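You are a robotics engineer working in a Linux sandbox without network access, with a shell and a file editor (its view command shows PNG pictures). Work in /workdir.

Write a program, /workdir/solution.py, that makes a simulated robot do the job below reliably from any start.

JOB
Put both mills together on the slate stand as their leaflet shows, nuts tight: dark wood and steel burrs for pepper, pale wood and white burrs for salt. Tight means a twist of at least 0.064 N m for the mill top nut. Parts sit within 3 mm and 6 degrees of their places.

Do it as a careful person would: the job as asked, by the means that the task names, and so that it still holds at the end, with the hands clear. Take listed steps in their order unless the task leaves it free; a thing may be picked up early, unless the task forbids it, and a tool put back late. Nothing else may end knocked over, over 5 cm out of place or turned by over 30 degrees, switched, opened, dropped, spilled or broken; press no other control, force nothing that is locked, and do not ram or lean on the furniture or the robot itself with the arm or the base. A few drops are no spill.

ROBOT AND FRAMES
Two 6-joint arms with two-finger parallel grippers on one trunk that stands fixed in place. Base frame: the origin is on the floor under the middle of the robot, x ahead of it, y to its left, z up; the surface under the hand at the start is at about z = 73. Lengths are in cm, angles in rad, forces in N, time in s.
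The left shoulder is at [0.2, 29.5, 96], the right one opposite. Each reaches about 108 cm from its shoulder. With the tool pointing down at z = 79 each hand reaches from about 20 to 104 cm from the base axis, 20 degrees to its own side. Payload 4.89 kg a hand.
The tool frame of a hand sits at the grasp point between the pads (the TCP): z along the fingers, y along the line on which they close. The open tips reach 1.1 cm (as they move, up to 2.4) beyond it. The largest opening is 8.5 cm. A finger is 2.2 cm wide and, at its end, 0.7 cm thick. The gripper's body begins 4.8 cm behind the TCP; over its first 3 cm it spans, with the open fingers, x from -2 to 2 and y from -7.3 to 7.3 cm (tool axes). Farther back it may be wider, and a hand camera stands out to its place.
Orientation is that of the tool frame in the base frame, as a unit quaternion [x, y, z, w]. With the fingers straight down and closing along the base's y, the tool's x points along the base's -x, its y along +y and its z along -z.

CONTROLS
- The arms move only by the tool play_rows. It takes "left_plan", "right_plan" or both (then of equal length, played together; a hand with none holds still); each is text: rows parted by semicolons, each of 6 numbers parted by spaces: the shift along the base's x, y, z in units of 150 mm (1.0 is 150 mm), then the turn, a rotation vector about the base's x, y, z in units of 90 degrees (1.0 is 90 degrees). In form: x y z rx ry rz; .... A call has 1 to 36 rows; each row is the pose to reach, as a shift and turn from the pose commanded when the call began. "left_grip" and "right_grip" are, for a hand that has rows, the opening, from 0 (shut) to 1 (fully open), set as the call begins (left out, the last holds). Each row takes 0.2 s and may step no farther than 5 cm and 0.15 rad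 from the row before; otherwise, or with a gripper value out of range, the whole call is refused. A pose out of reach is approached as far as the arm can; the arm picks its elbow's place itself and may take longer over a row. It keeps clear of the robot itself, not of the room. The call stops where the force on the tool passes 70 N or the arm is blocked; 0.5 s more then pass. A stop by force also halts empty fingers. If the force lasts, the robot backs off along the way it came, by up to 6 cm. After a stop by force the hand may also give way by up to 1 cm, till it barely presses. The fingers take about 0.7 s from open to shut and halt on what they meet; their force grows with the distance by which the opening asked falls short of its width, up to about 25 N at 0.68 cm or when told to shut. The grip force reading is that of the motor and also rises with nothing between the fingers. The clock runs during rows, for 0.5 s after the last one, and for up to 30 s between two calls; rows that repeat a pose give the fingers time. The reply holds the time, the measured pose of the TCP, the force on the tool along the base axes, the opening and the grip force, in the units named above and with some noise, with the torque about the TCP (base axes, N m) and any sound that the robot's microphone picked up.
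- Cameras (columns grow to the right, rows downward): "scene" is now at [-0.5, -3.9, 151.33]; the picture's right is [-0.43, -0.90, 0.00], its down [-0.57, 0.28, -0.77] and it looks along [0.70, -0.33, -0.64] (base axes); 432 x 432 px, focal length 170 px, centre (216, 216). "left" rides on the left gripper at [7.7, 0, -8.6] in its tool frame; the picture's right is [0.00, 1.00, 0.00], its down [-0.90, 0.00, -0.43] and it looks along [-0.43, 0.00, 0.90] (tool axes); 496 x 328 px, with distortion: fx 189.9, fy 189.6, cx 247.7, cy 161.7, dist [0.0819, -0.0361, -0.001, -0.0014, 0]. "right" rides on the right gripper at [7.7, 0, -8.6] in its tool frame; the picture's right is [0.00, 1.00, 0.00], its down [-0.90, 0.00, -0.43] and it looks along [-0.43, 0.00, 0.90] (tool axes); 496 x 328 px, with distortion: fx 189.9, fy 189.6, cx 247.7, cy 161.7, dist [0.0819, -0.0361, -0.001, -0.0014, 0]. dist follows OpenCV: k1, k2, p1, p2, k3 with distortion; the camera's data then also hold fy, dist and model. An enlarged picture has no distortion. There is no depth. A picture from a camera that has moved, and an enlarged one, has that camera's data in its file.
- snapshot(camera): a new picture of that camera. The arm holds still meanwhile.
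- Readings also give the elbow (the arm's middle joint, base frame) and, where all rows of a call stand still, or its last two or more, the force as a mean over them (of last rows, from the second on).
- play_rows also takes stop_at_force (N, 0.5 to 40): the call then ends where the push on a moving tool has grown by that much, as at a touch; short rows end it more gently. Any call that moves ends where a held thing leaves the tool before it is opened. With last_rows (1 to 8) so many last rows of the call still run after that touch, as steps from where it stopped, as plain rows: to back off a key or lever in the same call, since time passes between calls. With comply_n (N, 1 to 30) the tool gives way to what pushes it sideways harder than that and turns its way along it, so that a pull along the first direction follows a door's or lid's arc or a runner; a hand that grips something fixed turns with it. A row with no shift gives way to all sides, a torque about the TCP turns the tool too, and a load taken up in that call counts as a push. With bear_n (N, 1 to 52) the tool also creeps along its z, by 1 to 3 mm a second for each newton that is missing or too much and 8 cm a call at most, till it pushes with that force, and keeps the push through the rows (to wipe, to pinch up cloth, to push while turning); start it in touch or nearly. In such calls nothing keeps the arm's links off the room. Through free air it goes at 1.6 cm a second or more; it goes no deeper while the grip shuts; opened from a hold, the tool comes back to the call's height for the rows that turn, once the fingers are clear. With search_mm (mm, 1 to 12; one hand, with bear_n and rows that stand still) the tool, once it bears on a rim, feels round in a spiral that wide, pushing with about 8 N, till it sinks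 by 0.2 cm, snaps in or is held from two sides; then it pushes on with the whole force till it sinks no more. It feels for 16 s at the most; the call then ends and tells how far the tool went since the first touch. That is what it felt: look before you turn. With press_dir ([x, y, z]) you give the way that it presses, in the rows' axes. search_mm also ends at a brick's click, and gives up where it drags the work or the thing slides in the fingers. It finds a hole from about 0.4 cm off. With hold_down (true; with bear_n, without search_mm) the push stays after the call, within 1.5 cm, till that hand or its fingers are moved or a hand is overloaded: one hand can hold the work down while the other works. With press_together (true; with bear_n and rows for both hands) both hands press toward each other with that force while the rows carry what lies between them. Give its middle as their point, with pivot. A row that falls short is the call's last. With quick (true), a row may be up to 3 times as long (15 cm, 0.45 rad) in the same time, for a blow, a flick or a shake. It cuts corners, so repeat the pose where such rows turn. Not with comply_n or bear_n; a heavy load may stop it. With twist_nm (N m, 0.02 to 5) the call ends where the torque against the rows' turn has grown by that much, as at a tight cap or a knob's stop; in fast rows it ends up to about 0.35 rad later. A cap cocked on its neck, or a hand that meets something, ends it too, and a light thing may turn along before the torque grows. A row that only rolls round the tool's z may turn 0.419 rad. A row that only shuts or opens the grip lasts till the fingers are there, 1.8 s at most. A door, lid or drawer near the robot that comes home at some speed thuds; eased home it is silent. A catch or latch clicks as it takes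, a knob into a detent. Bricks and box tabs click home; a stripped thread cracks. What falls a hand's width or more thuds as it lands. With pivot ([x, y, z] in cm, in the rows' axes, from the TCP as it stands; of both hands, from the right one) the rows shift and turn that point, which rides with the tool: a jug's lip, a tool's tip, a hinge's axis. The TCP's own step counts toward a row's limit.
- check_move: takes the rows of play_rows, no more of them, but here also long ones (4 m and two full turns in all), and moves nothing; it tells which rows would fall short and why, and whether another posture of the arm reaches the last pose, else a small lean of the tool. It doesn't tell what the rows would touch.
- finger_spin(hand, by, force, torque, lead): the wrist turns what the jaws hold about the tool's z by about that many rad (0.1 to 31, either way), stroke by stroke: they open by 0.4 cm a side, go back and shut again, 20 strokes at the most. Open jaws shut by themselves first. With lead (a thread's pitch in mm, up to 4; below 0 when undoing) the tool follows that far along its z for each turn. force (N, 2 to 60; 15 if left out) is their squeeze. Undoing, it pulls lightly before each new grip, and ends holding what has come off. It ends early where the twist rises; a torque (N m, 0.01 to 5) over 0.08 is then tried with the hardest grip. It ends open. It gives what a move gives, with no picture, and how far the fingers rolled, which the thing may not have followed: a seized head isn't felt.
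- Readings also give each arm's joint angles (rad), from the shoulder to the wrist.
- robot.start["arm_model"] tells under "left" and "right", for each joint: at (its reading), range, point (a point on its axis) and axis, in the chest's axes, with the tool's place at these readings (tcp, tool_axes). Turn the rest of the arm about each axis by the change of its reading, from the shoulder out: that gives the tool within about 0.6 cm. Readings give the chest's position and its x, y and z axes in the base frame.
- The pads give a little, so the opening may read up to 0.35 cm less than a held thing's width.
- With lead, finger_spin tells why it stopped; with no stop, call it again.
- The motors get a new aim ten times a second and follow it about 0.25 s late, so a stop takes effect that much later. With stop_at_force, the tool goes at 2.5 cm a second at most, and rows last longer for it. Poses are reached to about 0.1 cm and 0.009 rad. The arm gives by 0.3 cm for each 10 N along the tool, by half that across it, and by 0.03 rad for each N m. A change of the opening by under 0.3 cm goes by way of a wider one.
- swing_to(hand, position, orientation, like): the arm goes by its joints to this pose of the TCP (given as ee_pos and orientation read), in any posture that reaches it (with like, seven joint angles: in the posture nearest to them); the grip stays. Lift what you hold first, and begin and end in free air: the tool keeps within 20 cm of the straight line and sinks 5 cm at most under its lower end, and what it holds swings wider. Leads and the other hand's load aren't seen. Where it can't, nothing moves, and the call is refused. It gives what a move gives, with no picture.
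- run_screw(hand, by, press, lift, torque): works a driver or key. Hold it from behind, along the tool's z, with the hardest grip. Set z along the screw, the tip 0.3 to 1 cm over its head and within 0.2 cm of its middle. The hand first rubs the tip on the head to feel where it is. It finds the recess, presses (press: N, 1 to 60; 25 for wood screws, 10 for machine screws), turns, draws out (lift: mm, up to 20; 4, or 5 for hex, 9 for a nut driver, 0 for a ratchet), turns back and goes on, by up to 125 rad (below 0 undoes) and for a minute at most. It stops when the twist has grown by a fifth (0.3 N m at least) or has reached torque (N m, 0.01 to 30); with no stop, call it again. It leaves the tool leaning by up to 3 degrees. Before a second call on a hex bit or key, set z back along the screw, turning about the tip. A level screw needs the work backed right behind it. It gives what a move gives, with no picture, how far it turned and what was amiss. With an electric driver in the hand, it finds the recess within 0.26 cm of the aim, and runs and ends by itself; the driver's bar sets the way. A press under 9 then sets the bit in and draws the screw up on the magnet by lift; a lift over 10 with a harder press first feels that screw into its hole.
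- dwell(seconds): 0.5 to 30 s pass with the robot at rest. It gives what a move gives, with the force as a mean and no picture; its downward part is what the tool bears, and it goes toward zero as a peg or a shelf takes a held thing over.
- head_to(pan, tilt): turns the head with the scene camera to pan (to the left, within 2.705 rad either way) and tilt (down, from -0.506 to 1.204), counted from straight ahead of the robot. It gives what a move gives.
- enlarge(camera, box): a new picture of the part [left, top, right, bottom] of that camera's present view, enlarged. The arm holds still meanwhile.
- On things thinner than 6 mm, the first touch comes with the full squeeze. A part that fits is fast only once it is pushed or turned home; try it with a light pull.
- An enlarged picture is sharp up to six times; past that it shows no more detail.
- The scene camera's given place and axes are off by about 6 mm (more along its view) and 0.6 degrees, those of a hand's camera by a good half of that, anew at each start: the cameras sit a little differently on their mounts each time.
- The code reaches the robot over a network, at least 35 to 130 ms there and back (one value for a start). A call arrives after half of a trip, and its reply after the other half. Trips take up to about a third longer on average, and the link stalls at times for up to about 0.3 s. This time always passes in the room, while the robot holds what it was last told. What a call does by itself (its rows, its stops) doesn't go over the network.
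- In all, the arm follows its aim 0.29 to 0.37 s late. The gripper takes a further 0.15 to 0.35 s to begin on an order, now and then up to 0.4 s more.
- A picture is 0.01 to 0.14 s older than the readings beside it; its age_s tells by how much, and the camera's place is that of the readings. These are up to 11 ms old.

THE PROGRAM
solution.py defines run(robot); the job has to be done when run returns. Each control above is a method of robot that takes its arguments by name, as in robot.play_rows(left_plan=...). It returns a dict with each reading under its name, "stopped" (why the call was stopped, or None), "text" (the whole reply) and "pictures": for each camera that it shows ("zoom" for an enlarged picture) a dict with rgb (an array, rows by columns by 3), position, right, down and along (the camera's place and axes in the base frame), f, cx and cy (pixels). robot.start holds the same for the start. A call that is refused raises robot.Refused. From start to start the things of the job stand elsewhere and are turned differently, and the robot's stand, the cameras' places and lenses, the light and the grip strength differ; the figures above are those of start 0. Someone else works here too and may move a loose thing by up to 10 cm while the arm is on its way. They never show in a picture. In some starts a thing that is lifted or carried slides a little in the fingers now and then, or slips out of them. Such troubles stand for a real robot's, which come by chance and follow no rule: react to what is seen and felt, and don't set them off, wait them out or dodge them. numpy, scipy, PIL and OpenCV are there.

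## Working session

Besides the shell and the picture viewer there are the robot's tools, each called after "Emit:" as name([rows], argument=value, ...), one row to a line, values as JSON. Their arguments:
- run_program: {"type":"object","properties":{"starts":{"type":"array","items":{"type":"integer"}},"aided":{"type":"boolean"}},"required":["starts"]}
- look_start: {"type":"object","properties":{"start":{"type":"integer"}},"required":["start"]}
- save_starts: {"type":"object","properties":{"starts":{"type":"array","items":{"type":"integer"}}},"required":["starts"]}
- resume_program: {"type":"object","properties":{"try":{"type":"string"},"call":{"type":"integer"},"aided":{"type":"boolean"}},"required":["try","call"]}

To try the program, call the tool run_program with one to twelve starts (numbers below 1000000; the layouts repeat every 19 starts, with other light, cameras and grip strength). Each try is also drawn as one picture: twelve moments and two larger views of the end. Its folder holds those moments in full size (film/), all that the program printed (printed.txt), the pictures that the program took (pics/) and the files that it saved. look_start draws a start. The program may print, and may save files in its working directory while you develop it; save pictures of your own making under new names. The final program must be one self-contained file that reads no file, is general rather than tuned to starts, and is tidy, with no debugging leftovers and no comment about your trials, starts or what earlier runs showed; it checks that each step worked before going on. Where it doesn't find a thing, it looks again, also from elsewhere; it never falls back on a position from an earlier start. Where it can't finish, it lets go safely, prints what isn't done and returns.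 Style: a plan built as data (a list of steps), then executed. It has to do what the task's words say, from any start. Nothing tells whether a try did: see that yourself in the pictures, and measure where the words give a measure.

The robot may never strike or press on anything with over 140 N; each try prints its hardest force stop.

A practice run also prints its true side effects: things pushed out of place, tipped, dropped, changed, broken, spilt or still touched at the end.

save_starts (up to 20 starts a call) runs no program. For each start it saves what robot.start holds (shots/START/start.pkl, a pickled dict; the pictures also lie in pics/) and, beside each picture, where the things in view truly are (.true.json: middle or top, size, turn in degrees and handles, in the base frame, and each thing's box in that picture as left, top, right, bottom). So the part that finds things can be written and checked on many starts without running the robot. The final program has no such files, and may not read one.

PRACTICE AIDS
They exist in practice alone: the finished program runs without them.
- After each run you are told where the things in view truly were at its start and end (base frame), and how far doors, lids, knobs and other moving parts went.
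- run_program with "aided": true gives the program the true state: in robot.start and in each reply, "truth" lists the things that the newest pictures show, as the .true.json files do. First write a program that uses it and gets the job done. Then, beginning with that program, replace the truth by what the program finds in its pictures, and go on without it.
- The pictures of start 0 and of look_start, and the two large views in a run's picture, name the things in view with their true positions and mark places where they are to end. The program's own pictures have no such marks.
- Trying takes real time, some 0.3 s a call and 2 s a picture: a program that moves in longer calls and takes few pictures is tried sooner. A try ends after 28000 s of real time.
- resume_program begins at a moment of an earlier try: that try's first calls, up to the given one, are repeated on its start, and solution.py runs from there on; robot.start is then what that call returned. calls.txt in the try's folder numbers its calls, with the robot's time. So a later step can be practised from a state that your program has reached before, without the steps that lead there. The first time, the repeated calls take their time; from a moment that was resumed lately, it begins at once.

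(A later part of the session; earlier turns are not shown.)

```bash
cd /workdir && cat src/d_scene.py
```

```text
# ---------------------------------------------------------------- things on the table

@dataclass(frozen=True, eq=False)
class Kind:
    """A kind of part. Heights on the part count from its bottom, the seat from the table."""

    name: str
    shape: Turned
    colour: tuple        # ranges of brightness, redness and yellowness against the table
    width: float         # across which it is gripped
    band: tuple          # the heights between which it has that width
    reach: float         # the fingers must stay above this height when it goes home
    seat: float          # where its bottom ends up
    rests: tuple         # the leans in degrees, other than upright, at which it can lie
    fall: float = 0.3    # it may be let go this far above its seat, to slide home
    clear: float = 0.3   # a match above this is taken for the part

    @property
    def leans(self):
        """All leans at which it stays on level ground."""
        return self.rests if self.shape is SHAFT else (0, *self.rests)


METAL = ((-0.7, 0.7), (-0.12, 0.08), (-0.18, 0.12))
WIRE = ((-1.6, 0.7), (-0.12, 0.1), (-0.18, 0.15))
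STEEL = ((-1.4, -0.27), (-0.13, 0.15), (-0.18, 0.17))
WHITE = ((-0.2, 0.9), (-0.12, 0.08), (-0.15, 0.11))
BLACK = ((-2.5, -0.35), (-0.1, 0.07), (-0.14, 0.1))
BRASS = ((-1.1, 0.3), (0.1, 0.4), (0.48, 1.6))
DARK = ((-2.5, -0.55), (0.1, 0.8), (-0.05, 0.25))
PALE = ((-0.5, 0.4), (0.1, 0.3), (0.18, 0.43))

FOOT_RING = Kind("foot ring", FOOT, METAL, 5.0, (0.1, 1.5), 0.3, 2.4, (90, 180))
STEEL_SHAFT, WHITE_SHAFT = (Kind(name + " burr shaft", SHAFT, colour, 0.6, (7.6, 11.0), 7.0, 2.5, (93.3,), clear=0.2)
                            for name, colour in (("steel", STEEL), ("white", WHITE)))
STEEL_RING, WHITE_RING = (Kind(name + " burr ring", RING, colour, 3.6, (0.1, 1.15), 0.0, 3.5, (90, 180), fall=8.0)
                          for name, colour in (("steel", STEEL), ("white", WHITE)))
BURR_SPRING = Kind("spring", SPRING, WIRE, 1.15, (0.7, 2.1), 0.3, 4.7, (90,), fall=7.0, clear=0.42)
DARK_BODY, PALE_BODY = (Kind(name + " body", BODY, colour, 4.77, (6.5, 7.5), 3.0, 4.0, (91, 180), clear=0.25)
                        for name, colour in (("dark", DARK), ("pale", PALE)))
TOP_BEARING = Kind("top bearing", BEARING, BLACK, 3.2, (0.85, 1.65), 0.8, 10.8, (66, 90, 180))
DARK_HEAD, PALE_HEAD = (Kind(name + " head", HEAD, colour, 4.85, (1.3, 2.3), 0.5, 11.6, (79, 100, 128, 180), clear=0.27)
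                        for name, colour in (("dark", DARK), ("pale", PALE)))
TOP_NUT = Kind("top nut", NUT, BRASS, 1.95, (0.1, 1.25), 0.35, 15.0, (90, 160, 180), fall=0.8, clear=0.27)

ROD_TIP = STEEL_SHAFT.seat + SHAFT.height
PLAIN = np.eye(3)


@dataclass(eq=False)
class Thing:
    shape: object
    origin: np.ndarray = None
    frame: np.ndarray = None
    kind: Kind = None
    sure: bool = False    # the pictures show it at this place
    exact: bool = False   # and it has been looked at from nearby

    @property
    def axis(self):
        return self.frame[:, 2]

    @property
    def middle(self):
        return self.origin + self.axis * self.shape.height / 2

    @property
    def yaw(self):
        return float(np.arctan2(self.frame[1, 0], self.frame[0, 0]))

    def at(self, x=0.0, y=0.0, z=0.0):
        return self.origin + self.frame @ (x, y, z)

    def put(self, origin, frame, exact=False):
        self.origin, self.frame, self.sure, self.exact = origin, frame, True, exact

    def lose(self):
        self.sure = self.exact = False

    def distance(self, points):
        return self.shape.distance((points - self.origin) @ self.frame)


def misfit(kind, origin, frame, pictures):
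    """How far the colour of a part, if it were there, lies outside that of its kind."""
    values, areas = [], []
    for picture in pictures:
        points, _, area = kind.shape.surface(origin, frame, picture.eye)
        if kind.shape is SHAFT:
            area = area * (np.abs((points - origin) @ frame[:, 2] - 1.55) < 0.45)
        tone = tones(picture, points, origin, kind.shape.radius)
        seen = ~np.isnan(tone[:, 0]) & (area > 0)
        values.append(tone[seen])
        areas.append(area[seen])
    if not sum(map(len, areas)):
        return 0.0
    low, usual = np.quantile(np.concatenate(values), [0.25, 0.5], axis=0, weights=np.concatenate(areas),
                             method="inverted_cdf")
    tone, ranges = np.r_[low[0], usual[1:]], np.array(kind.colour)
    return float(np.maximum(ranges[:, 0] - tone, tone - ranges[:, 1]).clip(0) @ (1, 3, 2))


def merit(kind, origin, frame, score, pictures):
    """Above 1 where both the edges and the colour speak for the part."""
    return score / kind.clear * np.exp(-2.5 * misfit(kind, origin, frame, pictures))


def attitudes(shape, leans):
    """The axes of a shape that leans by each of these degrees, to all sides."""
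    frames = []
    for lean in rad(leans):
        count = max(int((12 + 8 * max(shape.height / 2, shape.radius * abs(np.cos(lean)))) * np.sin(lean)), 1)
        yaws = np.arange(0, np.pi if shape is SPRING else 2 * np.pi, 2 * np.pi / count)
        frames += [turn(UP, yaw) @ turn((0, 1, 0), lean) for yaw in yaws]
    return frames


def at_rest(kind, frame):
    """Whether a part with these axes stands or lies flat, rather than leaning on something."""
    return np.abs(rad([0, *kind.rests]) - angle_between(frame[:, 2], UP)).min() < 0.002


def resting(shape, frame, spot):
    """The origin of a part that rests with its hub over a spot."""
    axis = frame[:, 2]
    return np.r_[spot[:2] - axis[:2] * shape.hub, spot[2] + shape.drop(axis)]


def all_ways(shape, frame):
    """How a part can move, apart from turning about its own axis."""
    lever, arm = max(shape.radius, shape.height - shape.hub), frame[:, 2] * shape.hub
    return [slide(axis) for axis in frame.T] + [swing(frame[:, k], lever, arm) for k in (0, 1)]


def rest_ways(shape, frame):
    """How a resting part can move without leaving its support."""
    if abs(frame[2, 2]) > 0.99:
        return FLAT
    return FLAT + [swing(UP, shape.size, frame[:, 2] * shape.height / 2)]


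def find_cone(origin, frame, pictures):
    """A rod shows only its line. This is the shaft on that line, either way round, whose cone fits best."""
    ends = (origin, frame), (origin + SHAFT.height * frame[:, 2], frame @ turn((1, 0, 0), np.pi))
    return ranked(refine(CONE, *end, pictures, [slide(frame[:, 2])], 6, 0.15, 0.1) for end in ends)[0]


def settle(shape, origin, frame, pictures, leaning, finest=0.03):
    """The best fit near to a coarse one, and the pictures that show it. Likelier attitudes count for more."""
    near = showing(pictures, origin + frame[:, 2] * shape.height / 2, shape.radius)
    fallen_shaft = shape is SHAFT and frame[2, 2] < 0.9
    if leaning:
        for step in (0.3, 0.15, 0.08):
            origin, frame, score = refine(shape, origin, frame, near, all_ways(shape, frame), 2 * step, step, 0.4 * step)
            if fallen_shaft and step > 0.2:
                origin, frame = find_cone(origin, frame, near)
    else:
        origin, frame, score = refine(shape, origin, frame, near, rest_ways(shape, frame), 0.3, 0.15, finest)
    if fallen_shaft:
        score = 0.6 * (score + refine(CONE, origin, frame, near, FLAT, 0.1, 0.1, 0.04)[2])
    return origin, frame, score * (0.85 if leaning else 1.08 if frame[2, 2] > 0.99 else 1.0), near


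BLOCK = 4.8  # the table is searched in squares of this size
PASSES = [("upright", False), ("lying", False), ("lying", True), ("on top", False), ("on top", True), ("leaning", False)]


def busy_spots(pictures, spots, speckled, known):
    """The middles of the squares in which all pictures show curved edges of something unknown, busiest first."""
    around = np.c_[grid(*[np.linspace(-0.65 * BLOCK, 0.65 * BLOCK, 9)] * 2), np.ones(81)]
    points = spots[:, None] + around
    least = np.full(points.shape[:2], np.inf)
    for picture in pictures:
        bare = picture.without(known).cover == 0
        every = np.float32(np.dstack(np.indices(bare.shape)[::-1]))
        if speckled:
            marks = picture.speckle(every, 1, picture.f / max(picture.eye[2] - TABLE, 10)) * bare
            marks = 0.3 * cv2.GaussianBlur(marks, (0, 0), 5)
        else:
            edges = picture.field(every, 1) * bare[..., None]
            marks = cv2.GaussianBlur(np.linalg.norm(edges, axis=2), (0, 0), 10)
            marks -= np.linalg.norm(cv2.GaussianBlur(edges, (0, 0), 10), axis=2)
        pixels, depth = picture.project(points)
        shown = picture.holds(pixels) & (depth > 4) & (sample(np.uint8(bare), pixels) > 0)
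        least = np.where(shown, np.minimum(least, sample(cv2.dilate(marks, np.ones((21, 21))), pixels)), least)
    busy = np.where(np.isfinite(least), least, 0).max(1)
    return spots[np.argsort(-busy)[:(busy > 0.03).sum()]]


def ranked(fits):
    return [(origin, frame) for origin, frame, _ in sorted(fits, key=lambda fit: -fit[2])]


def scan(shape, frames, pictures, spots):
    """Coarse matches (origin, frame) of a resting shape in the blocks round the spots, best first."""
    step = 0.48 if len(frames) > 1 and shape.size > 2 else 0.3
    line = np.arange(-BLOCK / 2 - step, BLOCK / 2 + 1.5 * step, step)
    shifts = np.c_[grid(line, line), np.zeros(len(line) ** 2)]
    found = []
    for spot in spots:
        near = showing(pictures, spot + UP * min(shape.radius, shape.height), BLOCK / 2 + shape.radius)
        for frame in frames:
            origin = resting(shape, frame, spot)
            scores = match(shape, origin, frame, near, shifts, None, 0.8 * step).reshape(len(line), -1)
            peaks = (scores >= cv2.dilate(scores, np.ones((5, 5)))) & (scores > 0.12)
            peaks[[0, -1]] = peaks[:, [0, -1]] = False
            found += [(origin + shifts[k], frame, scores.flat[k]) for k in np.flatnonzero(peaks)]
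    return ranked(found)


def distinct(shape, seeds):
    """The seeds without those that are much like a better one."""
    kept = []
    for origin, frame in seeds:
        if all(np.linalg.norm(origin - o) > 0.7 or angle_between(frame[:, 2], f[:, 2]) * shape.size > 1 for o, f in kept):
            kept.append((origin, frame))
            yield origin, frame


def scan_leaning(shape, pictures, spots):
    """Coarse matches of a shape in any attitude, best first.

    A shaft is sought in one picture at a time; then each end goes along its line of sight till the others agree."""
    if shape is not SHAFT:
        return scan(shape, attitudes(shape, np.arange(15, 170, 17)), pictures, spots)
    found, frames = [], attitudes(shape, [85])
    for picture in pictures:
        shown = [np.r_[spot[:2], TABLE + 1.6] for spot in spots if showing([picture], spot)]
        for origin, frame in itertools.islice(distinct(shape, scan(shape, frames, [picture], shown)), 12):
            axis, sight, length = frame[:, 2], unit(origin - picture.eye), shape.height - shape.hub
            normal = unit(np.cross(sight, axis))
            along = slide(axis) * (sight @ axis) / (sight @ np.cross(axis, normal))
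            ways = [swing(normal, length, axis * shape.height) + along, swing(normal, length, axis * shape.hub)]
            found.append(refine(shape, origin, frame, showing(pictures, origin, 2), ways, (1.8, 3.6), 0.3, 0.1))
    return ranked(found)


class Bench:
    """What is known of the things on the table."""

    def __init__(self, mills):
        self.walls = []
        self.leaflet, self.stand = Thing(LEAFLET), Thing(STAND)
        self.holders = [Thing(HOLDER) for _ in mills]
        self.loose = [Thing(kind.shape, kind=kind) for _, kinds in mills for kind in kinds]
        self.fitted = {side: [] for side, _ in mills}

    def add(self, part, side):
        self.loose.remove(part)
        self.fitted[side].append(part.kind)
        return True

    def on_mill(self, part):
        return any(flat_distance(part.middle, self.boss(side)) < 1.5 for side in self.fitted)

    def standing_on(self, part):
        return [other for other in self.loose if other.sure and other is not part and part.shape is not SHAFT
                and other.middle[2] > part.middle[2] + 0.6 and flat_distance(other.middle, part.middle) < part.shape.radius]

    def boss(self, side, height=BOSS_TOP):
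        return self.stand.at(side * BOSS_X, 0, height)

    def mill(self, side):
        """The parts that are already on one boss."""
        return [Thing(kind.shape, self.boss(side, kind.seat), self.stand.frame, kind, True)
                for kind in self.fitted.get(side, [])]

    def solids(self, but=()):
        things = [*self.walls, self.leaflet, self.stand, *self.holders, *self.loose]
        things += [part for side in self.fitted for part in self.mill(side)]
        return [thing for thing in things if thing.sure and thing not in but]

    def taken(self, shape, origin, frame, slack=0.0):
        """Whether a part in this place would be inside the table or something that is known to be there."""
        points = origin + shape.hull(min(0.28, 0.15 * shape.radius)) @ frame.T
        if shape is SHAFT:
            points = points[(points - origin) @ frame[:, 2] > 1.2]
        return origin[2] - shape.drop(frame[:, 2]) < TABLE - 0.6 or any(
            thing.distance(points).min() < -max(slack, 0.35 * (thing.shape is HOLDER)) for thing in self.solids())

    def find_room(self, pictures):
        """The leaflet, which stands at the back, and the walls."""
        slopes, fits = plan_slopes(pictures, TABLE, BRIGHT), []
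        for x, y, yaw, foot in plan_search(LEAFLET_PLAN, slopes, rad(np.arange(-15, 15.1, 1)), 3, MAP[..., 0] > 50):
            origin, frame, sides = refine(LEAFLET, np.array([x, y, TABLE]), turn(UP, yaw), pictures,
                                          FLAT + [swing(UP, 20)], 0.6, 0.3, 0.05)
            fits.append((foot + sides, origin, frame))
        self.leaflet.put(*max(fits, key=lambda fit: fit[0])[1:])
        self.walls = []
        for facing, where in ((0, MAP[..., 1] < -45), (np.pi / 2, MAP[..., 0] > self.leaflet.origin[0] + 12)):
            x, y, yaw, score = plan_search(WALL, slopes, facing + rad(np.arange(-4, 4.1, 1)), 1, where)[0]
            if score > 0.35:
                self.walls.append(Thing(WALL, np.array([x, y, TABLE]), turn(UP, yaw), sure=True))

    def find_stand(self, pictures):
        """Tells whether the pictures show the stand at a new place."""
        slopes, fits = plan_slopes(pictures, TABLE + STAND_TOP, BRIGHT), []
        shape = STAND if any(self.fitted.values()) else BARE_STAND
        for x, y, yaw, _ in plan_search(STAND_PLAN, slopes, rad(np.arange(0, 180, 3)), 6):
            near = showing(pictures, np.array([x, y, TABLE]), 10)
            origin, frame, score = refine(shape, np.array([x, y, TABLE]), turn(UP, yaw), near, FLAT + [swing(UP, 8)],
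                                          (2.1, 2.1, 0.6), 0.3, 0.03)
            fits += [(score, origin, turned) for turned in (frame, frame @ turn(UP, np.pi))
                     if score > 0.2 and self._label(origin, turned, near) > 0.3]
        if not fits:
            return False
        _, origin, frame = max(fits, key=lambda fit: fit[0])
        if self.stand.sure and flat_distance(origin + frame[:, 0] * BOSS_X, self.boss(1)) < 0.5:
            return False
        self.stand.put(origin, frame)
        return True

    def calibrate(self, shots):
        """The error of the camera's mount, from pictures of the stand's sockets; they also give its exact place."""
        stand, sights = self.stand, []
        for picture, side in shots:
            origin = refine(BOSS, self.boss(side), stand.frame, [picture], FLAT, 1.5, finest=0.06)[0]
            origin, _, score = refine(SOCKET, origin, stand.frame, [picture], FLAT, 0.08, 0.04, 0.004)
            if score > 0.4:
                sights.append((picture, side, picture.project(origin)[0]))

        def misses(guess):
            mount, middle, yaw = guess[:6], guess[6:9], guess[9]
            found = []
            for picture, side, pixel in sights:
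                picture.remount(mount)
                place, depth = picture.project(middle + side * BOSS_X * heading(yaw))
                found += list((place - pixel) * depth / picture.f / 0.01)
            return np.r_[found, mount[:3] / 0.3, mount[3:] / 0.006, (middle[2] - TABLE - BOSS_TOP) / 0.03]

        fit = least_squares(misses, np.r_[np.zeros(6), stand.at(z=BOSS_TOP), stand.yaw], loss="soft_l1")
        if (np.abs(fit.fun[:2 * len(sights)]).reshape(-1, 2).max(1) < 6).sum() < 7:
            raise Stuck("the sockets of the stand are not clearly seen")
        stand.put(np.r_[fit.x[6:8], TABLE], turn(UP, fit.x[9]), exact=True)
        return fit.x[:6]

    @staticmethod
    def _label(origin, frame, pictures):
        """How much more orange the lettering is at the stand's -x end, where it reads PEPPER, than at the other."""
        words = np.c_[grid(np.linspace(-2.2, 2.2, 30), np.linspace(-4.2, -3.1, 8)), np.full(240, STAND_TOP)]
        ends = []
        for side in (-1, 1):
            points = origin + (words + (side * BOSS_X, 0, 0)) @ frame.T
            warmth = np.concatenate([tones(picture, points, origin, 10)[:, 1:].sum(1) for picture in pictures] + [[]])
            ends.append(np.nanquantile(warmth, 0.85) if np.isfinite(warmth).sum() > 100 else np.nan)
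        return float(np.nan_to_num(ends[0] - ends[1]))

    def find_holders(self, pictures):
        if all(holder.sure for holder in self.holders):
            return
        slopes = -plan_slopes(pictures, TABLE + HOLDER_TOP, YELLOW)
        fits = []
        for x, y, yaw, _ in plan_search(HOLDER_PLAN, slopes, rad(np.arange(0, 180, 4)), 8):
            near = showing(pictures, np.array([x, y, TABLE]), 8)
            origin, frame, score = refine(HOLDER, np.array([x, y, TABLE]), turn(UP, yaw), near, FLAT + [swing(UP, 7)],
                                          (0.6, 0.9, 0.6), 0.3, 0.03)
            rods = [(refine(SHAFT, origin + turned @ (HOLE_X, 0, HOLDER_TOP - 1), PLAIN, near, FLAT, 0.2, 0.2, 0.06)[2],
                     turned) for turned in (frame, frame @ turn(UP, np.pi))]
            fits.append((score, origin, max(rods, key=lambda rod: rod[0])[1]))
        for score, origin, frame in sorted(fits, key=lambda fit: -fit[0]):
            missing = [holder for holder in self.holders if not holder.sure]
            apart = all(holder.distance(origin + UP) > 1.5 for holder in self.holders if holder.sure)
            if missing and apart and score > 0.3:
                missing[0].put(origin, frame)

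    @staticmethod
    def sighted(thing, pictures, slack):
        """The origin of a thing, if the pictures show it within slack of where it is thought to be."""
        near = showing(pictures, thing.middle, thing.shape.radius)
        ways = rest_ways(thing.shape, thing.frame) if thing.kind else FLAT + [swing(UP, 8)]
        origin, frame, score = refine(thing.shape, thing.origin, thing.frame, near, ways, 0.6, 0.15, 0.015)
        worth = merit(thing.kind, origin, frame, score, near) if thing.kind else score / 0.25
        moved = origin + frame[:, 2] * thing.shape.height / 2 - thing.middle
        return origin if worth > 0.8 and np.linalg.norm(moved) < slack else None

    def gone(self, thing, pictures):
        """Whether a thing should show in the pictures, but is not where it was."""
        return thing.sure and len(showing(pictures, thing.middle, -2)) > 1 and self.sighted(thing, pictures, 0.6) is None

    def inspect(self, part, pictures):
        """Settle from close pictures whether a part is there and how it lies."""
        kind, shape, guess = part.kind, part.shape, [(part.origin, part.frame)]
        part.lose()
        if not shape.speckled:
            pictures = [picture.without([], self.solids(self.walls)) for picture in pictures]
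        low = part.origin[2] - shape.drop(part.axis)
        spots = [np.r_[part.at(z=shape.hub)[:2], low if low > TABLE + 0.6 else TABLE]]
        spots = [] if shape is SHAFT and part.axis[2] > 0.9 else spots
        seeds = (guess if at_rest(kind, part.frame) else []) + scan(shape, attitudes(shape, kind.leans), pictures, spots)
        offers = self._offers([kind], seeds, pictures, 6, False, 0.01)
        if not shape.speckled and not (offers and offers[0][0] > 1.4 and offers[0][3][2, 2] > 0.99):
            seeds = guess + [offer[2:] for offer in offers[:1]] + scan_leaning(shape, pictures, spots)
            offers += self._offers([kind], seeds, pictures, 8, True)
        worth, _, *place = max(offers, key=lambda offer: offer[0], default=(0, kind))
        if worth > 1.0:
            part.put(*place, exact=True)

    def propose(self, pictures, least, thorough):
        """Give places to the lost parts, batch by batch, in the likeliest attitudes and places first;
        if thorough, only once all have been compared.

        The caller may look at a batch from nearby; a part that it loses again gets the next best place."""
        table = grid(np.arange(30, 112, BLOCK), np.arange(-82, 36, BLOCK), [TABLE])
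        for thing in (self.leaflet, *self.walls):
            table = table[thing.distance(table + 3 * UP) > -1]
        for passes in [PASSES] if thorough else [[one] for one in PASSES]:
            missing, offers = [part for part in self.loose if not part.sure], []
            for how, speckled in passes:
                parts = [part for part in missing if part.shape.speckled == speckled]
                offers += self._search(parts, how, table, pictures) if parts else []
            offers = [offer for offer in offers if offer[0] > least * (0.8 if offer[1] is BURR_SPRING else 1.0)]
            offers.sort(key=lambda offer: -offer[0])
            while batch := self._accept(missing, offers):
                yield batch

    def _search(self, parts, how, table, pictures):
        speckled, known = parts[0].shape.speckled, self.solids(self.walls)
        spots = [] if how == "on top" else list(busy_spots(pictures, table, speckled, known))
        if how in ("upright", "lying"):
            spots = spots[:12 + 7 * len(parts)]
            pictures = [picture.without(self.solids(self.walls + self.holders)) for picture in pictures]
        else:
            spots = [spot for spot in spots[:30] + self._tops() if len(showing(pictures, spot)) > 1]
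            pictures = [picture.without([], [] if speckled else known) for picture in pictures]
        offers = []
        for shape in dict.fromkeys(part.shape for part in parts):
            kinds = list(dict.fromkeys(part.kind for part in parts if part.shape is shape))
            if how == "leaning":
                seeds = scan_leaning(shape, pictures, spots)
            else:
                leans = [lean for lean in kinds[0].leans if how != "upright" or lean == 0]
                seeds = self._sockets() if shape is SHAFT else []
                seeds += scan(shape, attitudes(shape, leans), pictures, spots)
            offers += self._offers(kinds, seeds, pictures, 20 if how == "leaning" else 12, how == "leaning")
        return offers

    def _accept(self, parts, offers):
        """Give each lost part its best offer, and strike the offers at that place. Returns (part, merit) for each."""
        batch = []
        for worth, kind, origin, frame in offers:
            part = next((part for part in parts if part.kind is kind and not part.sure), None)
            if part and not self.taken(kind.shape, origin, frame, 0.0 if at_rest(kind, frame) else 0.5):
                part.put(origin, frame)
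                batch.append((part, worth))
        for part, _ in batch:
            offers[:] = [(worth, kind, origin, frame) for worth, kind, origin, frame in offers if kind is not part.kind
                         or flat_distance(Thing(kind.shape, origin, frame).middle, part.middle) > 1.5]
        return batch

    def _sockets(self):
        return [(holder.at(HOLE_X, 0, HOLDER_TOP - 1), holder.frame) for holder in self.holders if holder.sure]

    def _tops(self):
        """Spots on top of the things that something may have come to rest on."""
        tops = [part.at(z=part.shape.height) for part in self.loose if part.sure and part.axis[2] > 0.99
                and 1.5 < part.shape.radius]
        tops += [holder.at(x, 0, HOLDER_TOP) for holder in self.holders if holder.sure for x in (-BLOCK, 0, BLOCK)]
        if self.stand.sure:
            tops += [self.stand.at(x * BLOCK, y * BLOCK, STAND_TOP) for x in (-1.5, -0.5, 0.5, 1.5) for y in (-0.5, 0.5)]
        return tops

    def _offers(self, kinds, seeds, pictures, count, leaning, finest=0.03):
        """(merit, kind, origin, frame) for the first seeds, and for kinds that have one shape; best first."""
        shape, offers = kinds[0].shape, []
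        seeds = (seed for seed in seeds if not self.taken(shape, *seed, 0.9 * leaning))
        for seed in itertools.islice(distinct(shape, seeds), count):
            fit = settle(shape, *seed, pictures, leaning, finest)
            if not (leaning and self.taken(shape, *fit[:2], 0.5)):
                offers += [(merit(kind, *fit), kind, *fit[:2]) for kind in kinds]
        return sorted(offers, key=lambda offer: -offer[0])
```

```bash
cd /workdir && cat src/e_reach.py src/f_hand.py
```

```text
# ---------------------------------------------------------------- where the right hand can go
# A pose is (x, y, z, yaw, tilt). At tilt 0 the fingers point down; above 0 the camera is on top.
# A load is the held part, given in the tool's axes.

SHOULDER = np.array([6.0, -42.0, 96.0])
HOME = np.array([55.0, -20.0, 108.0, 0.0, 0.0])
EYE, EYE_TILT = np.array([7.7, 0.0, -8.6]), rad(25.4)
EYE_AXES = turn((0, 1, 0), -EYE_TILT) @ turn(UP, np.pi / 2)
PAD = 1.1           # half the width of a finger
GAPE = 1.2          # by which the fingers open wider than a part
BACK = 6.5          # from which the fingers approach a part
LIFT = 3.0          # by which a part is raised before it is carried
HEADROOM = 8.3      # above the table, at which the hand passes over every loose part
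CEILING = 122.0     # the hand stays below this
YAWS = rad(np.arange(-220, 221, 5))
STEEPEST = rad(76)  # the largest tilt with which a part is put on a mill
TWISTS = rad([0, 11, -11, 22, -22, 33, -33, 45])
ROD_BANDS = [(3.4, 5.8), (5.6, 8.2), (10.4, 12.4)]  # further heights at which a fallen shaft can be taken
TILTS = rad(sorted(np.arange(-50, 66, 5), key=abs))


def frames_of(poses):
    (cy, ct), (sy, st) = np.cos(poses[..., 3:].T), np.sin(poses[..., 3:].T)
    return np.array([[-cy * ct, -sy * ct, st], [-sy, cy, 0 * sy], [-cy * st, -sy * st, -ct]]).T


def poses_at(point, held, yaws, tilts):
    """The poses that bring a point of the tool to a point in the room."""
    angles = grid(np.atleast_1d(yaws), np.atleast_1d(tilts))
    poses = np.c_[np.zeros((len(angles), 3)), angles]
    poses[:, :3] = point - frames_of(poses) @ held
    return poses


def shifted(poses, shift):
    return poses + np.concatenate([shift, 0 * np.asarray(shift)[..., :2]], -1)


def tip_reach(width):
    return np.sqrt(5.75 ** 2 - (width / 2 - 0.55) ** 2) - 3.3


def hand_balls(width):
    """Balls (x, y, z, radius) that cover the gripper and its camera."""
    finger = [(x, 0.35, -0.35, 0.35) for x in (-0.75, 0, 0.75)] + [(x, y, 0, 0) for x in (-PAD, PAD) for y in (0, 0.7)]
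    finger += [(x, 0.7, z, 0.72) for x in (-0.45, 0.45) for z in (-1.2, -2.2, -3.2)]
    finger += [(0, 1.2, -4.1, 1.15), (-0.4, 1.9, -5.1, 1.25), (0.4, 1.9, -5.1, 1.25)]
    finger = np.array(finger) + (0, width / 2, tip_reach(width), 0)
    side = np.r_[finger, [(0, 3.6 + width / 4, -5.6, 1.6), (0, 5.2, -7.8, 2.0), (0, 2.2, -7, 2.1), (0, 3.2, -9.6, 2.4)]]
    middle = [(0, 0, -7, 2.1), (8.1, 0, -10, 3.0), (4.8, 0, -12, 2.4), (-4.2, 0, -10.2, 2.7)]
    middle += [(0, 0, z, 4.4) for z in (-12, -15)] + [(0, 0, z, 4.8) for z in (-18.5, -22, -26.2)]
    return np.r_[side, side * (1, -1, 1, 1), middle]


def arm_balls(poses, frames):
    """Centres and radii of balls round the wrist and the forearm, and whether the joints allow each pose."""
    wrist = poses[:, :3] - 24.2 * frames[..., 2] - SHOULDER
    out = np.maximum(np.hypot(wrist[:, 0], wrist[:, 1]), 14)
    pan = np.arctan2(wrist[:, 1], wrist[:, 0]) - np.arcsin(13.4 / out)
    ahead = np.c_[np.cos(pan), np.sin(pan), 0 * pan]
    across = np.cross(UP, ahead)
    link = np.cross(across, frames[..., 2])
    joint = wrist + 10 * unit(link)
    forward = (joint * ahead).sum(1)
    span = np.hypot(forward, joint[:, 2])
    slope = np.arctan2(joint[:, 2], forward) + np.arccos(((span + (42.5 ** 2 - 39.2 ** 2) / span) / 85).clip(-1, 1))
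    elbow = 42.5 * (np.cos(slope)[:, None] * ahead + np.sin(slope)[:, None] * UP)
    roll = np.arctan2(-(frames[..., 1] * link).sum(1), (frames[..., 0] * link).sum(1))
    roll = pan - poses[:, 3] + wrap(roll - pan + poses[:, 3])
    allowed = (np.linalg.norm(link, axis=1) > 0.35) & (span > 24) & (span < 79.5) & (forward > 12) & (np.abs(roll) < 2.9)
    end = joint - 12.7 * across
    centres = [(wrist + joint) / 2, joint + unit(link), *(joint - way * across for way in (0, 5, 10, 14.7))]
    centres += [end + (elbow - end) * share for share in np.linspace(0.1, 0.9, 7)] + [elbow]
    return SHOULDER + np.stack(centres, 1), np.array([4.8] * 13 + [6.5]), allowed


def gaps(poses, width, things, load=None):
    """For each pose, how far the arm stays from the table, from the rest of the robot and from each thing."""
    shape, poses = poses.shape[:-1], poses.reshape(-1, 5)
    frames, balls = frames_of(poses), hand_balls(width)
    if load:
        balls = np.r_[balls, np.insert(load.origin + load.shape.hull() @ load.frame.T, 3, 0, axis=1)]
    centres, radii, allowed = arm_balls(poses, frames)
    hand = poses[:, None, :3] + balls[:, :3] @ frames.transpose(0, 2, 1)
    robot = np.minimum(hand[..., 0] - 16, 40 - hand[..., 1]) - balls[:, 3]
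    centres, radii = np.concatenate([hand, centres], 1), np.r_[balls[:, 3], radii]
    found = [(centres[..., 2] - TABLE - radii).min(1), np.where(allowed, robot.min(1), -9)]
    low, high = centres.min(0), centres.max(0)
    for thing in things:
        apart = np.linalg.norm(thing.middle.clip(low, high) - thing.middle, axis=1) - radii
        near = apart < (np.hypot(thing.shape.radius, thing.shape.height / 2) + 2 if thing.kind else np.inf)
        found.append((thing.distance(centres[:, near]) - radii[near]).min(1, initial=9))
    return np.stack(found, -1).reshape(*shape, -1)


def crowding(room):
    """A cost that grows as the gaps close, and has no bound where one is too small."""
    return np.where(room.min(-1) < 0.1, np.inf, ((1.3 - room).clip(0) ** 2).sum(-1))


def route(start, goal, width, things, load=None):
    """The lowest clear way from one pose to another: up, across and down, if need be by way of the table's middle."""
    ends = np.array([start, goal])
    room = gaps(ends, width, things, load)
    needed = np.minimum(room.min(0) - 0.1, 1.5)

    def clear(poses):
        return (gaps(poses, width, things, load) >= needed).all(-1)

    above = shifted(ends[:, None], np.arange(1, 45)[:, None] * UP)
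    free_rise = np.logical_and.accumulate(clear(above), 1).sum(1)
    low = room[:, 0] < HEADROOM
    lowest = min(max(ends[low, 2] + HEADROOM - room[low, 0], default=ends[:, 2].min()), CEILING - 1)
    for detour, top in itertools.product((0, 0.3, 1), np.arange(lowest, CEILING, 1.5)):
        first, last = shifted(ends, (top - ends[:, 2]).clip(0, free_rise)[:, None] * UP)
        inner = [np.r_[pose[:2] + detour * (HOME - pose)[:2], max(top, pose[2]), pose[3], (1 - detour) * pose[4]]
                 for pose in (first, last) if detour]
        corners = [start, first, *inner, last, goal]
        if all(clear(np.linspace(a, b, int(np.linalg.norm((b - a) * (1, 1, 1, 15, 15)) / 0.7) + 2)).all()
               for a, b in itertools.pairwise(corners)):
            return corners[1:]
    raise Stuck("there is no clear way for the hand")


def viewpoints(point, size, wishes, things, blinds, width, load=None):
    """Clear poses from which the camera sees a point, near to the wished (yaw, elevation, distance) and unlike each other."""
    chosen = []
    for yaw, elevation, distance in wishes:
        aim = EYE + distance * EYE_AXES @ unit(np.array([0, -0.1, 1]))
        tilt = elevation - np.pi / 2 + EYE_TILT - 0.1
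        poses = np.concatenate([poses_at(point, EYE + (aim - EYE) * far, YAWS[::2], tilt + rad([0, 12, 25]))
                                for far in (1, 1.4, 1.9)])
        sight = poses[:, :3] + frames_of(poses) @ EYE - point
        line = point + sight[:, None] * np.linspace(0.05, 0.8, 24)[:, None]
        hidden = sum((1 - thing.distance(line).min(1) / size).clip(0, 2) for thing in blinds)
        cost = np.abs(poses[:, 3] - yaw) + 2 * (poses[:, 4] - tilt) + np.linalg.norm(sight, axis=1) / distance + 2 * hidden
        for _, other in chosen:
            cost += 6 * (0.7 - np.arccos((unit(sight) @ other).clip(-1, 1))).clip(0)
        room = gaps(poses, width, things, load)
        cost[(room.min(1) < 1.8) | (room[:, 0] < HEADROOM) | (poses[:, 2] > CEILING)] = np.inf
        best = np.argmin(cost)
        if np.isfinite(cost[best]):
            chosen.append((poses[best], unit(sight[best])))
    return [pose for pose, _ in chosen]


def seating(part, frame, band, depth):
    """The load that a part makes for a tool turned this way, and the length of the band that the pads then hold.

    The fingers reach at most by depth past the place where they grip."""
    kind, tip = part.kind, tip_reach(part.kind.width)
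    axis, up = part.axis @ frame, frame[2]
    touch = grid(np.arange(-1, 1.01, 0.1), [0], np.arange(tip - depth, tip + 0.5, 0.05))
    origins = touch - axis * np.mean(band)
    line = origins[:, None] + np.linspace(*band, 12)[:, None] * axis
    inside = np.minimum(PAD - np.abs(line[..., 0]), 1.9 - np.abs(line[..., 2] - tip + 1.9))
    held = np.minimum((inside / 0.3).clip(0, 1).mean(1) * np.ptp(band), 2.0)
    corners = np.array([(-PAD, 0, tip), (PAD, 0, tip)]) - origins[:, None]
    allowed = (corners @ up).min(1) + part.shape.drop(part.axis) >= 0.17
    if -axis[2] > np.cos(STEEPEST):
        allowed &= (corners @ axis).min(1) >= kind.reach
    wanted = np.array([0, 0, tip - 2.0])
    best = np.argmax(np.where(allowed, held - 0.03 * np.linalg.norm(touch - wanted, axis=1), -9))
    return Thing(part.shape, origins[best], frame.T @ part.frame, kind), held[best] * allowed[best]


def pitch_of(load):
    """The tilt of the tool at which its load stands upright."""
    return float(np.arctan2(load.axis[0], -load.axis[2]))


@dataclass
class Grasp:
    cost: float
    part: Thing
    load: Thing
    pose: np.ndarray
    back: np.ndarray  # the direction from which the fingers come


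def clearest(part, load, yaws, tilt, things):
    """The least crowded way of taking a part as this load, coming along the fingers or from above."""
    width = part.kind.width
    poses = poses_at(part.origin, load.origin, yaws, tilt)
    cost = 0.3 * crowding(gaps(poses, width, [thing for thing in things if thing is not part]))
    poses, cost = poses[np.isfinite(cost)], cost[np.isfinite(cost)]
    if not len(poses):
        return None
    backs = np.stack([-frames_of(poses)[..., 2], np.tile(UP, (len(poses), 1))])
    ways = shifted(poses[:, None], backs[:, :, None] * np.linspace(0, BACK, 5)[:, None])
    room = gaps(ways, width + GAPE, things)[..., 1:]
    cost = cost + crowding(room.min(2)) + 0.08 * np.abs(poses[:, 3]) + np.array([[0], [0.3]])
    cost[:, room[1, :, :3].min((1, 2)) < 0.05] = np.inf
    way, best = np.unravel_index(np.argmin(cost), cost.shape)
    load.frame = frames_of(poses[best]).T @ part.frame
    return Grasp(cost[way, best], part, load, poses[best], backs[way, best]) if np.isfinite(cost[way, best]) else None


def grasps(part, things):
    """For each way of holding a part, the best way of taking it so. Fingertips alone are tried where it is crowded."""
    level = abs(part.axis[2]) > 0.995
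    sides = [YAWS] if level else [np.arctan2(part.axis[1], part.axis[0]) + np.pi * np.array(k) for k in ((0, -2, 2), (-1, 1))]
    bands = [part.kind.band] + (ROD_BANDS if part.shape is SHAFT and part.axis[2] < 0.9 else [])
    for tilt, yaws, band in itertools.product(TILTS, sides, bands):
        for depth, price in ((3.0, 0.0), (0.35, 0.4)):
            load, held = seating(part, frames_of(np.r_[0, 0, 0, yaws[0], tilt]), band, depth)
            grasp = held > 0.25 and clearest(part, load, yaws, tilt, things)
            if grasp:
                roomy = grasp.cost < 1.8
                grasp.cost += price + 2 * abs(tilt) + 0.4 / held
                yield grasp
                if roomy:
                    break


def in_the_way(part, bench):
    """The loose parts that keep the fingers from this one."""
    movable = [other for other in bench.loose if other.sure and other is not part and other.shape is not SHAFT]
    grasp = min(grasps(part, bench.solids(movable)), key=lambda grasp: grasp.cost, default=None)
    if not grasp:
        return []
    way = shifted(grasp.pose, np.linspace(0, BACK, 5)[:, None] * grasp.back)
    return [other for other, gap in zip(movable, gaps(way, part.kind.width + GAPE, movable).min(0)[2:]) if gap < 0.5]


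def release(load, seat, things, yaws):
    """The best pose in which to let a load go over its seat, after lowering it upright: (cost, pose)."""
    kind = load.kind
    rises = np.r_[np.arange(max(TABLE + ROD_TIP + 2 - seat[2], 4), 0.4, -0.5), 0.3, 0.15, 0]
    poses = shifted(poses_at(seat, load.origin, yaws, pitch_of(load))[:, None], rises[:, None] * UP)
    room = np.minimum(*(gaps(poses, width, things) for width in (kind.width, kind.width + GAPE)))
    cost = crowding(np.minimum.accumulate(room, 1)) + 0.08 * np.abs(poses[..., 3]) + 0.2 * rises
    cost += np.where(rises > kind.fall, np.inf, np.where(rises > 0, 1.5 - 1.2 * (kind.fall > 1), 0))
    best = np.unravel_index(np.argmin(cost), cost.shape)
    return cost[best], poses[best]


def entries(load, seat, stand, things):
    """The clear ways of putting a load on, in the order in which to try them: (cost of them all, poses).

    A shaft is turned step by step till its square end enters."""
    yaws = [YAWS[::3]]
    if load.shape is SHAFT:
        square = np.arctan2(*(frames_of(np.r_[0, 0, 0, 0, pitch_of(load)]) @ load.frame)[1::-1, 0])
        yaws = wrap(stand.yaw - square + TWISTS, np.pi / 2)[:, None] + np.pi / 2 * np.arange(-2, 3)
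    costs, poses = map(np.array, zip(*(release(load, seat, things, these) for these in yaws)))
    clear = np.isfinite(costs)
    return (costs[clear].mean() + 0.7 * (~clear).sum() if clear.any() else np.inf), poses[clear]


def free_spot(near, things):
    """A place on the table, close by and easy to reach, with room all round."""
    spots = grid(np.arange(42, 76, 2.0), np.arange(-36, 9, 2.0), [TABLE])
    room = np.min([np.minimum(thing.distance(spots + UP), thing.distance(spots + 9 * UP) - 4) for thing in things], 0)
    return spots[np.argmax(room.clip(None, 11) - 0.08 * np.linalg.norm(spots - near, axis=1))]


def setting_down(load, spot, things, yaws, fault):
    """The best pose in which to put a load on a spot of the table: (cost, pose). The fault is that of its axis."""
    poses = poses_at(spot, load.middle, yaws, TILTS)
    frames, width = frames_of(poses), load.kind.width
    axes = frames @ load.axis
    rest = np.array([load.shape.drop(axis) + axis[2] * load.shape.height / 2 for axis in axes])
    tips = poses[:, 2] + frames[:, 2, 2] * tip_reach(width) - PAD * np.abs(frames[:, 2, 0])
    poses[:, 2] += np.maximum(rest, TABLE + 0.16 - tips)
    lift = shifted(poses[:, None], np.linspace(0, LIFT, 2)[:, None] * UP)
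    room = np.minimum(*(gaps(lift, opening, things) for opening in (width, width + GAPE)))
    cost = crowding(room.min(1)) + 0.08 * np.abs(poses[:, 3]) + 6 * fault(axes)
    best = np.argmin(cost)
    return cost[best], poses[best]


def parking(load, near, stand, things):
    """The best pose in which to put a load aside: (cost, pose).

    It is put as near to upright as the hand allows; a shaft is laid pointing away from the robot.
    A head that is set on its side rolls onto its dome, so it goes where the stand's side stops it."""
    wanted = turn((0, 1, 0), rad(load.kind.leans[0]))[:, 2]
    cost, pose = setting_down(load, free_spot(near, things), things, YAWS[::3],
                              lambda axes: np.arccos((axes @ wanted).clip(-1, 1)))
    if load.shape is not HEAD or angle_between(frames_of(pose) @ load.axis, UP) < rad(44):
        return cost, pose
    options = []
    for quarter, (depth, offsets) in enumerate([(9.2, [0]), (4.8, [0, -6, 6])] * 2):
        yaw = stand.yaw + quarter * np.pi / 2
        for offset in offsets:
            spot = stand.origin + turn(UP, yaw) @ (-depth - 2.25, offset, 0)
            options.append(setting_down(load, spot, things, wrap(yaw, np.pi) + np.pi * np.arange(-1, 2),
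                                        lambda axes: np.where(axes @ heading(yaw) > 0.96, 1 - axes[:, 2], np.inf)))
    return min(options, key=lambda option: option[0])


# ---------------------------------------------------------------- the right hand

def row(shift, spin=(0, 0, 0)):
    return " ".join(f"{value:.5f}" for value in np.r_[np.divide(shift, 15), np.divide(spin, np.pi / 2)])


class Hand:
    """The right arm: its readings, its moves and its camera."""

    def __init__(self, robot):
        self.robot = robot
        self.part = self.load = None  # the part last taken, and how it sits in the tool while it is held
        self.mount = np.zeros(6)
        self.read(robot.start)

    def read(self, reply):
        self.reply = reply
        self.place = np.array(reply["right_ee_pos"], float)
        self.frame = Rotation.from_quat(reply["right_orientation"]).as_matrix()
        self.width, self.squeeze = reply["right_width"], reply["right_grip_force"]
        self.time = reply["t"]
        self.stopped = reply["stopped"]
        joints = reply["right_joint angles"]
        about = joints[0] - joints[-1]
        yaw = about + wrap(np.arctan2(-self.frame[0, 1], self.frame[1, 1]) - about)
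        self.pose = np.r_[self.place, yaw, np.arctan2(self.frame[2, 0], -self.frame[2, 2])]

    def holds(self, kind):
        return -0.45 < self.width - kind.width < 0.3 and self.squeeze > 3

    def carried(self):
        """The load in the room's axes."""
        return Thing(self.load.shape, self.place + self.frame @ self.load.origin, self.frame @ self.load.frame,
                     self.load.kind)

    def play(self, poses, **options):
        spins = Rotation.from_matrix(frames_of(poses) @ self.frame.T).as_rotvec()
        rows = "; ".join(row(pose[:3] - self.place, spin) for pose, spin in zip(poses, spins))
        self.read(self.robot.play_rows(right_plan=rows, **options))
        if self.load and ("left the tool" in (self.stopped or "") or not self.holds(self.load.kind)):
            held, self.load = self.carried(), None
            self.part.origin, self.part.frame = held.origin, held.frame
            raise Stuck(f"the {held.kind.name} slipped out of the fingers")

    def move(self, goal):
        """Go straight through free air, easing in and out."""
        start, change = self.pose, goal - self.pose
        size = max(np.linalg.norm(change[:3]) / (1.8 if self.load else 2.8), np.linalg.norm(change[3:]) / 0.085)
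        calls = int(np.ceil(size / 30))
        for call in range(calls if size > 0.06 else 0):
            steps = np.linspace(0, 1, int(size / calls) + 4)[1:]
            shares = (call + np.r_[steps * steps * (3 - 2 * steps), 1, 1]) / calls
            self.play(start + shares[:, None] * change)
            if self.stopped:
                raise Stuck(f"a move was cut short ({self.stopped})")
        if np.linalg.norm((self.pose - goal) * (1, 1, 1, 15, 15)) > 1:
            raise Stuck("the arm did not reach its pose")

    def aim(self, goal, point=np.zeros(3)):
        """Bring a point of the tool as exactly as the arm can to where this pose has it."""
        wanted = goal[:3] + frames_of(goal) @ point
        for attempt in range(7):
            miss = wanted - self.place - self.frame @ point
            if np.hypot(*miss[:2]) < 0.035 + 0.006 * attempt and abs(miss[2]) < 0.15:
                break
            self.play(np.array([goal] * 3))

    def feel(self, goal, force, step=0.25):
        """Go slowly straight on, up to a touch. Tells whether there was one."""
        start, change = self.pose, goal - self.pose
        count = int(np.linalg.norm(change * (1, 1, 1, 10, 10)) / step) + 1
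        poses = start + np.linspace(0, 1, count + 1)[1:, None] * change
        for first in range(0, count, 34):
            these = poses[first:first + 34]
            self.play(np.r_[these, these[-1:]], stop_at_force=force)
            if self.stopped:
                return True
        return False

    def grip(self, width):
        """Set the opening. Whatever was held is let go."""
        self.load = None
        self.read(self.robot.play_rows(right_plan=row((0, 0, 0)), right_grip=float(np.clip(width / 8.5, 0, 1))))

    def enlarge(self, box):
        return Picture(self.robot.enlarge(camera="right", box=box)["pictures"]["zoom"], self.mount)

    def picture(self, point, size):
        """An enlarged picture that shows everything within size of a point."""
        x, y, depth = ((point - self.place) @ self.frame - EYE) @ EYE_AXES
        whole = np.array([496, 328])
        half = np.clip(190 * size / depth, 27.4, 160) * whole / whole[1]
        middle = np.clip(whole / 2 + 190 * np.array([x, y]) / depth - (0, 2), half, whole - half)
        return self.enlarge([int(round(value)) for value in np.r_[middle - half, middle + half]])
```

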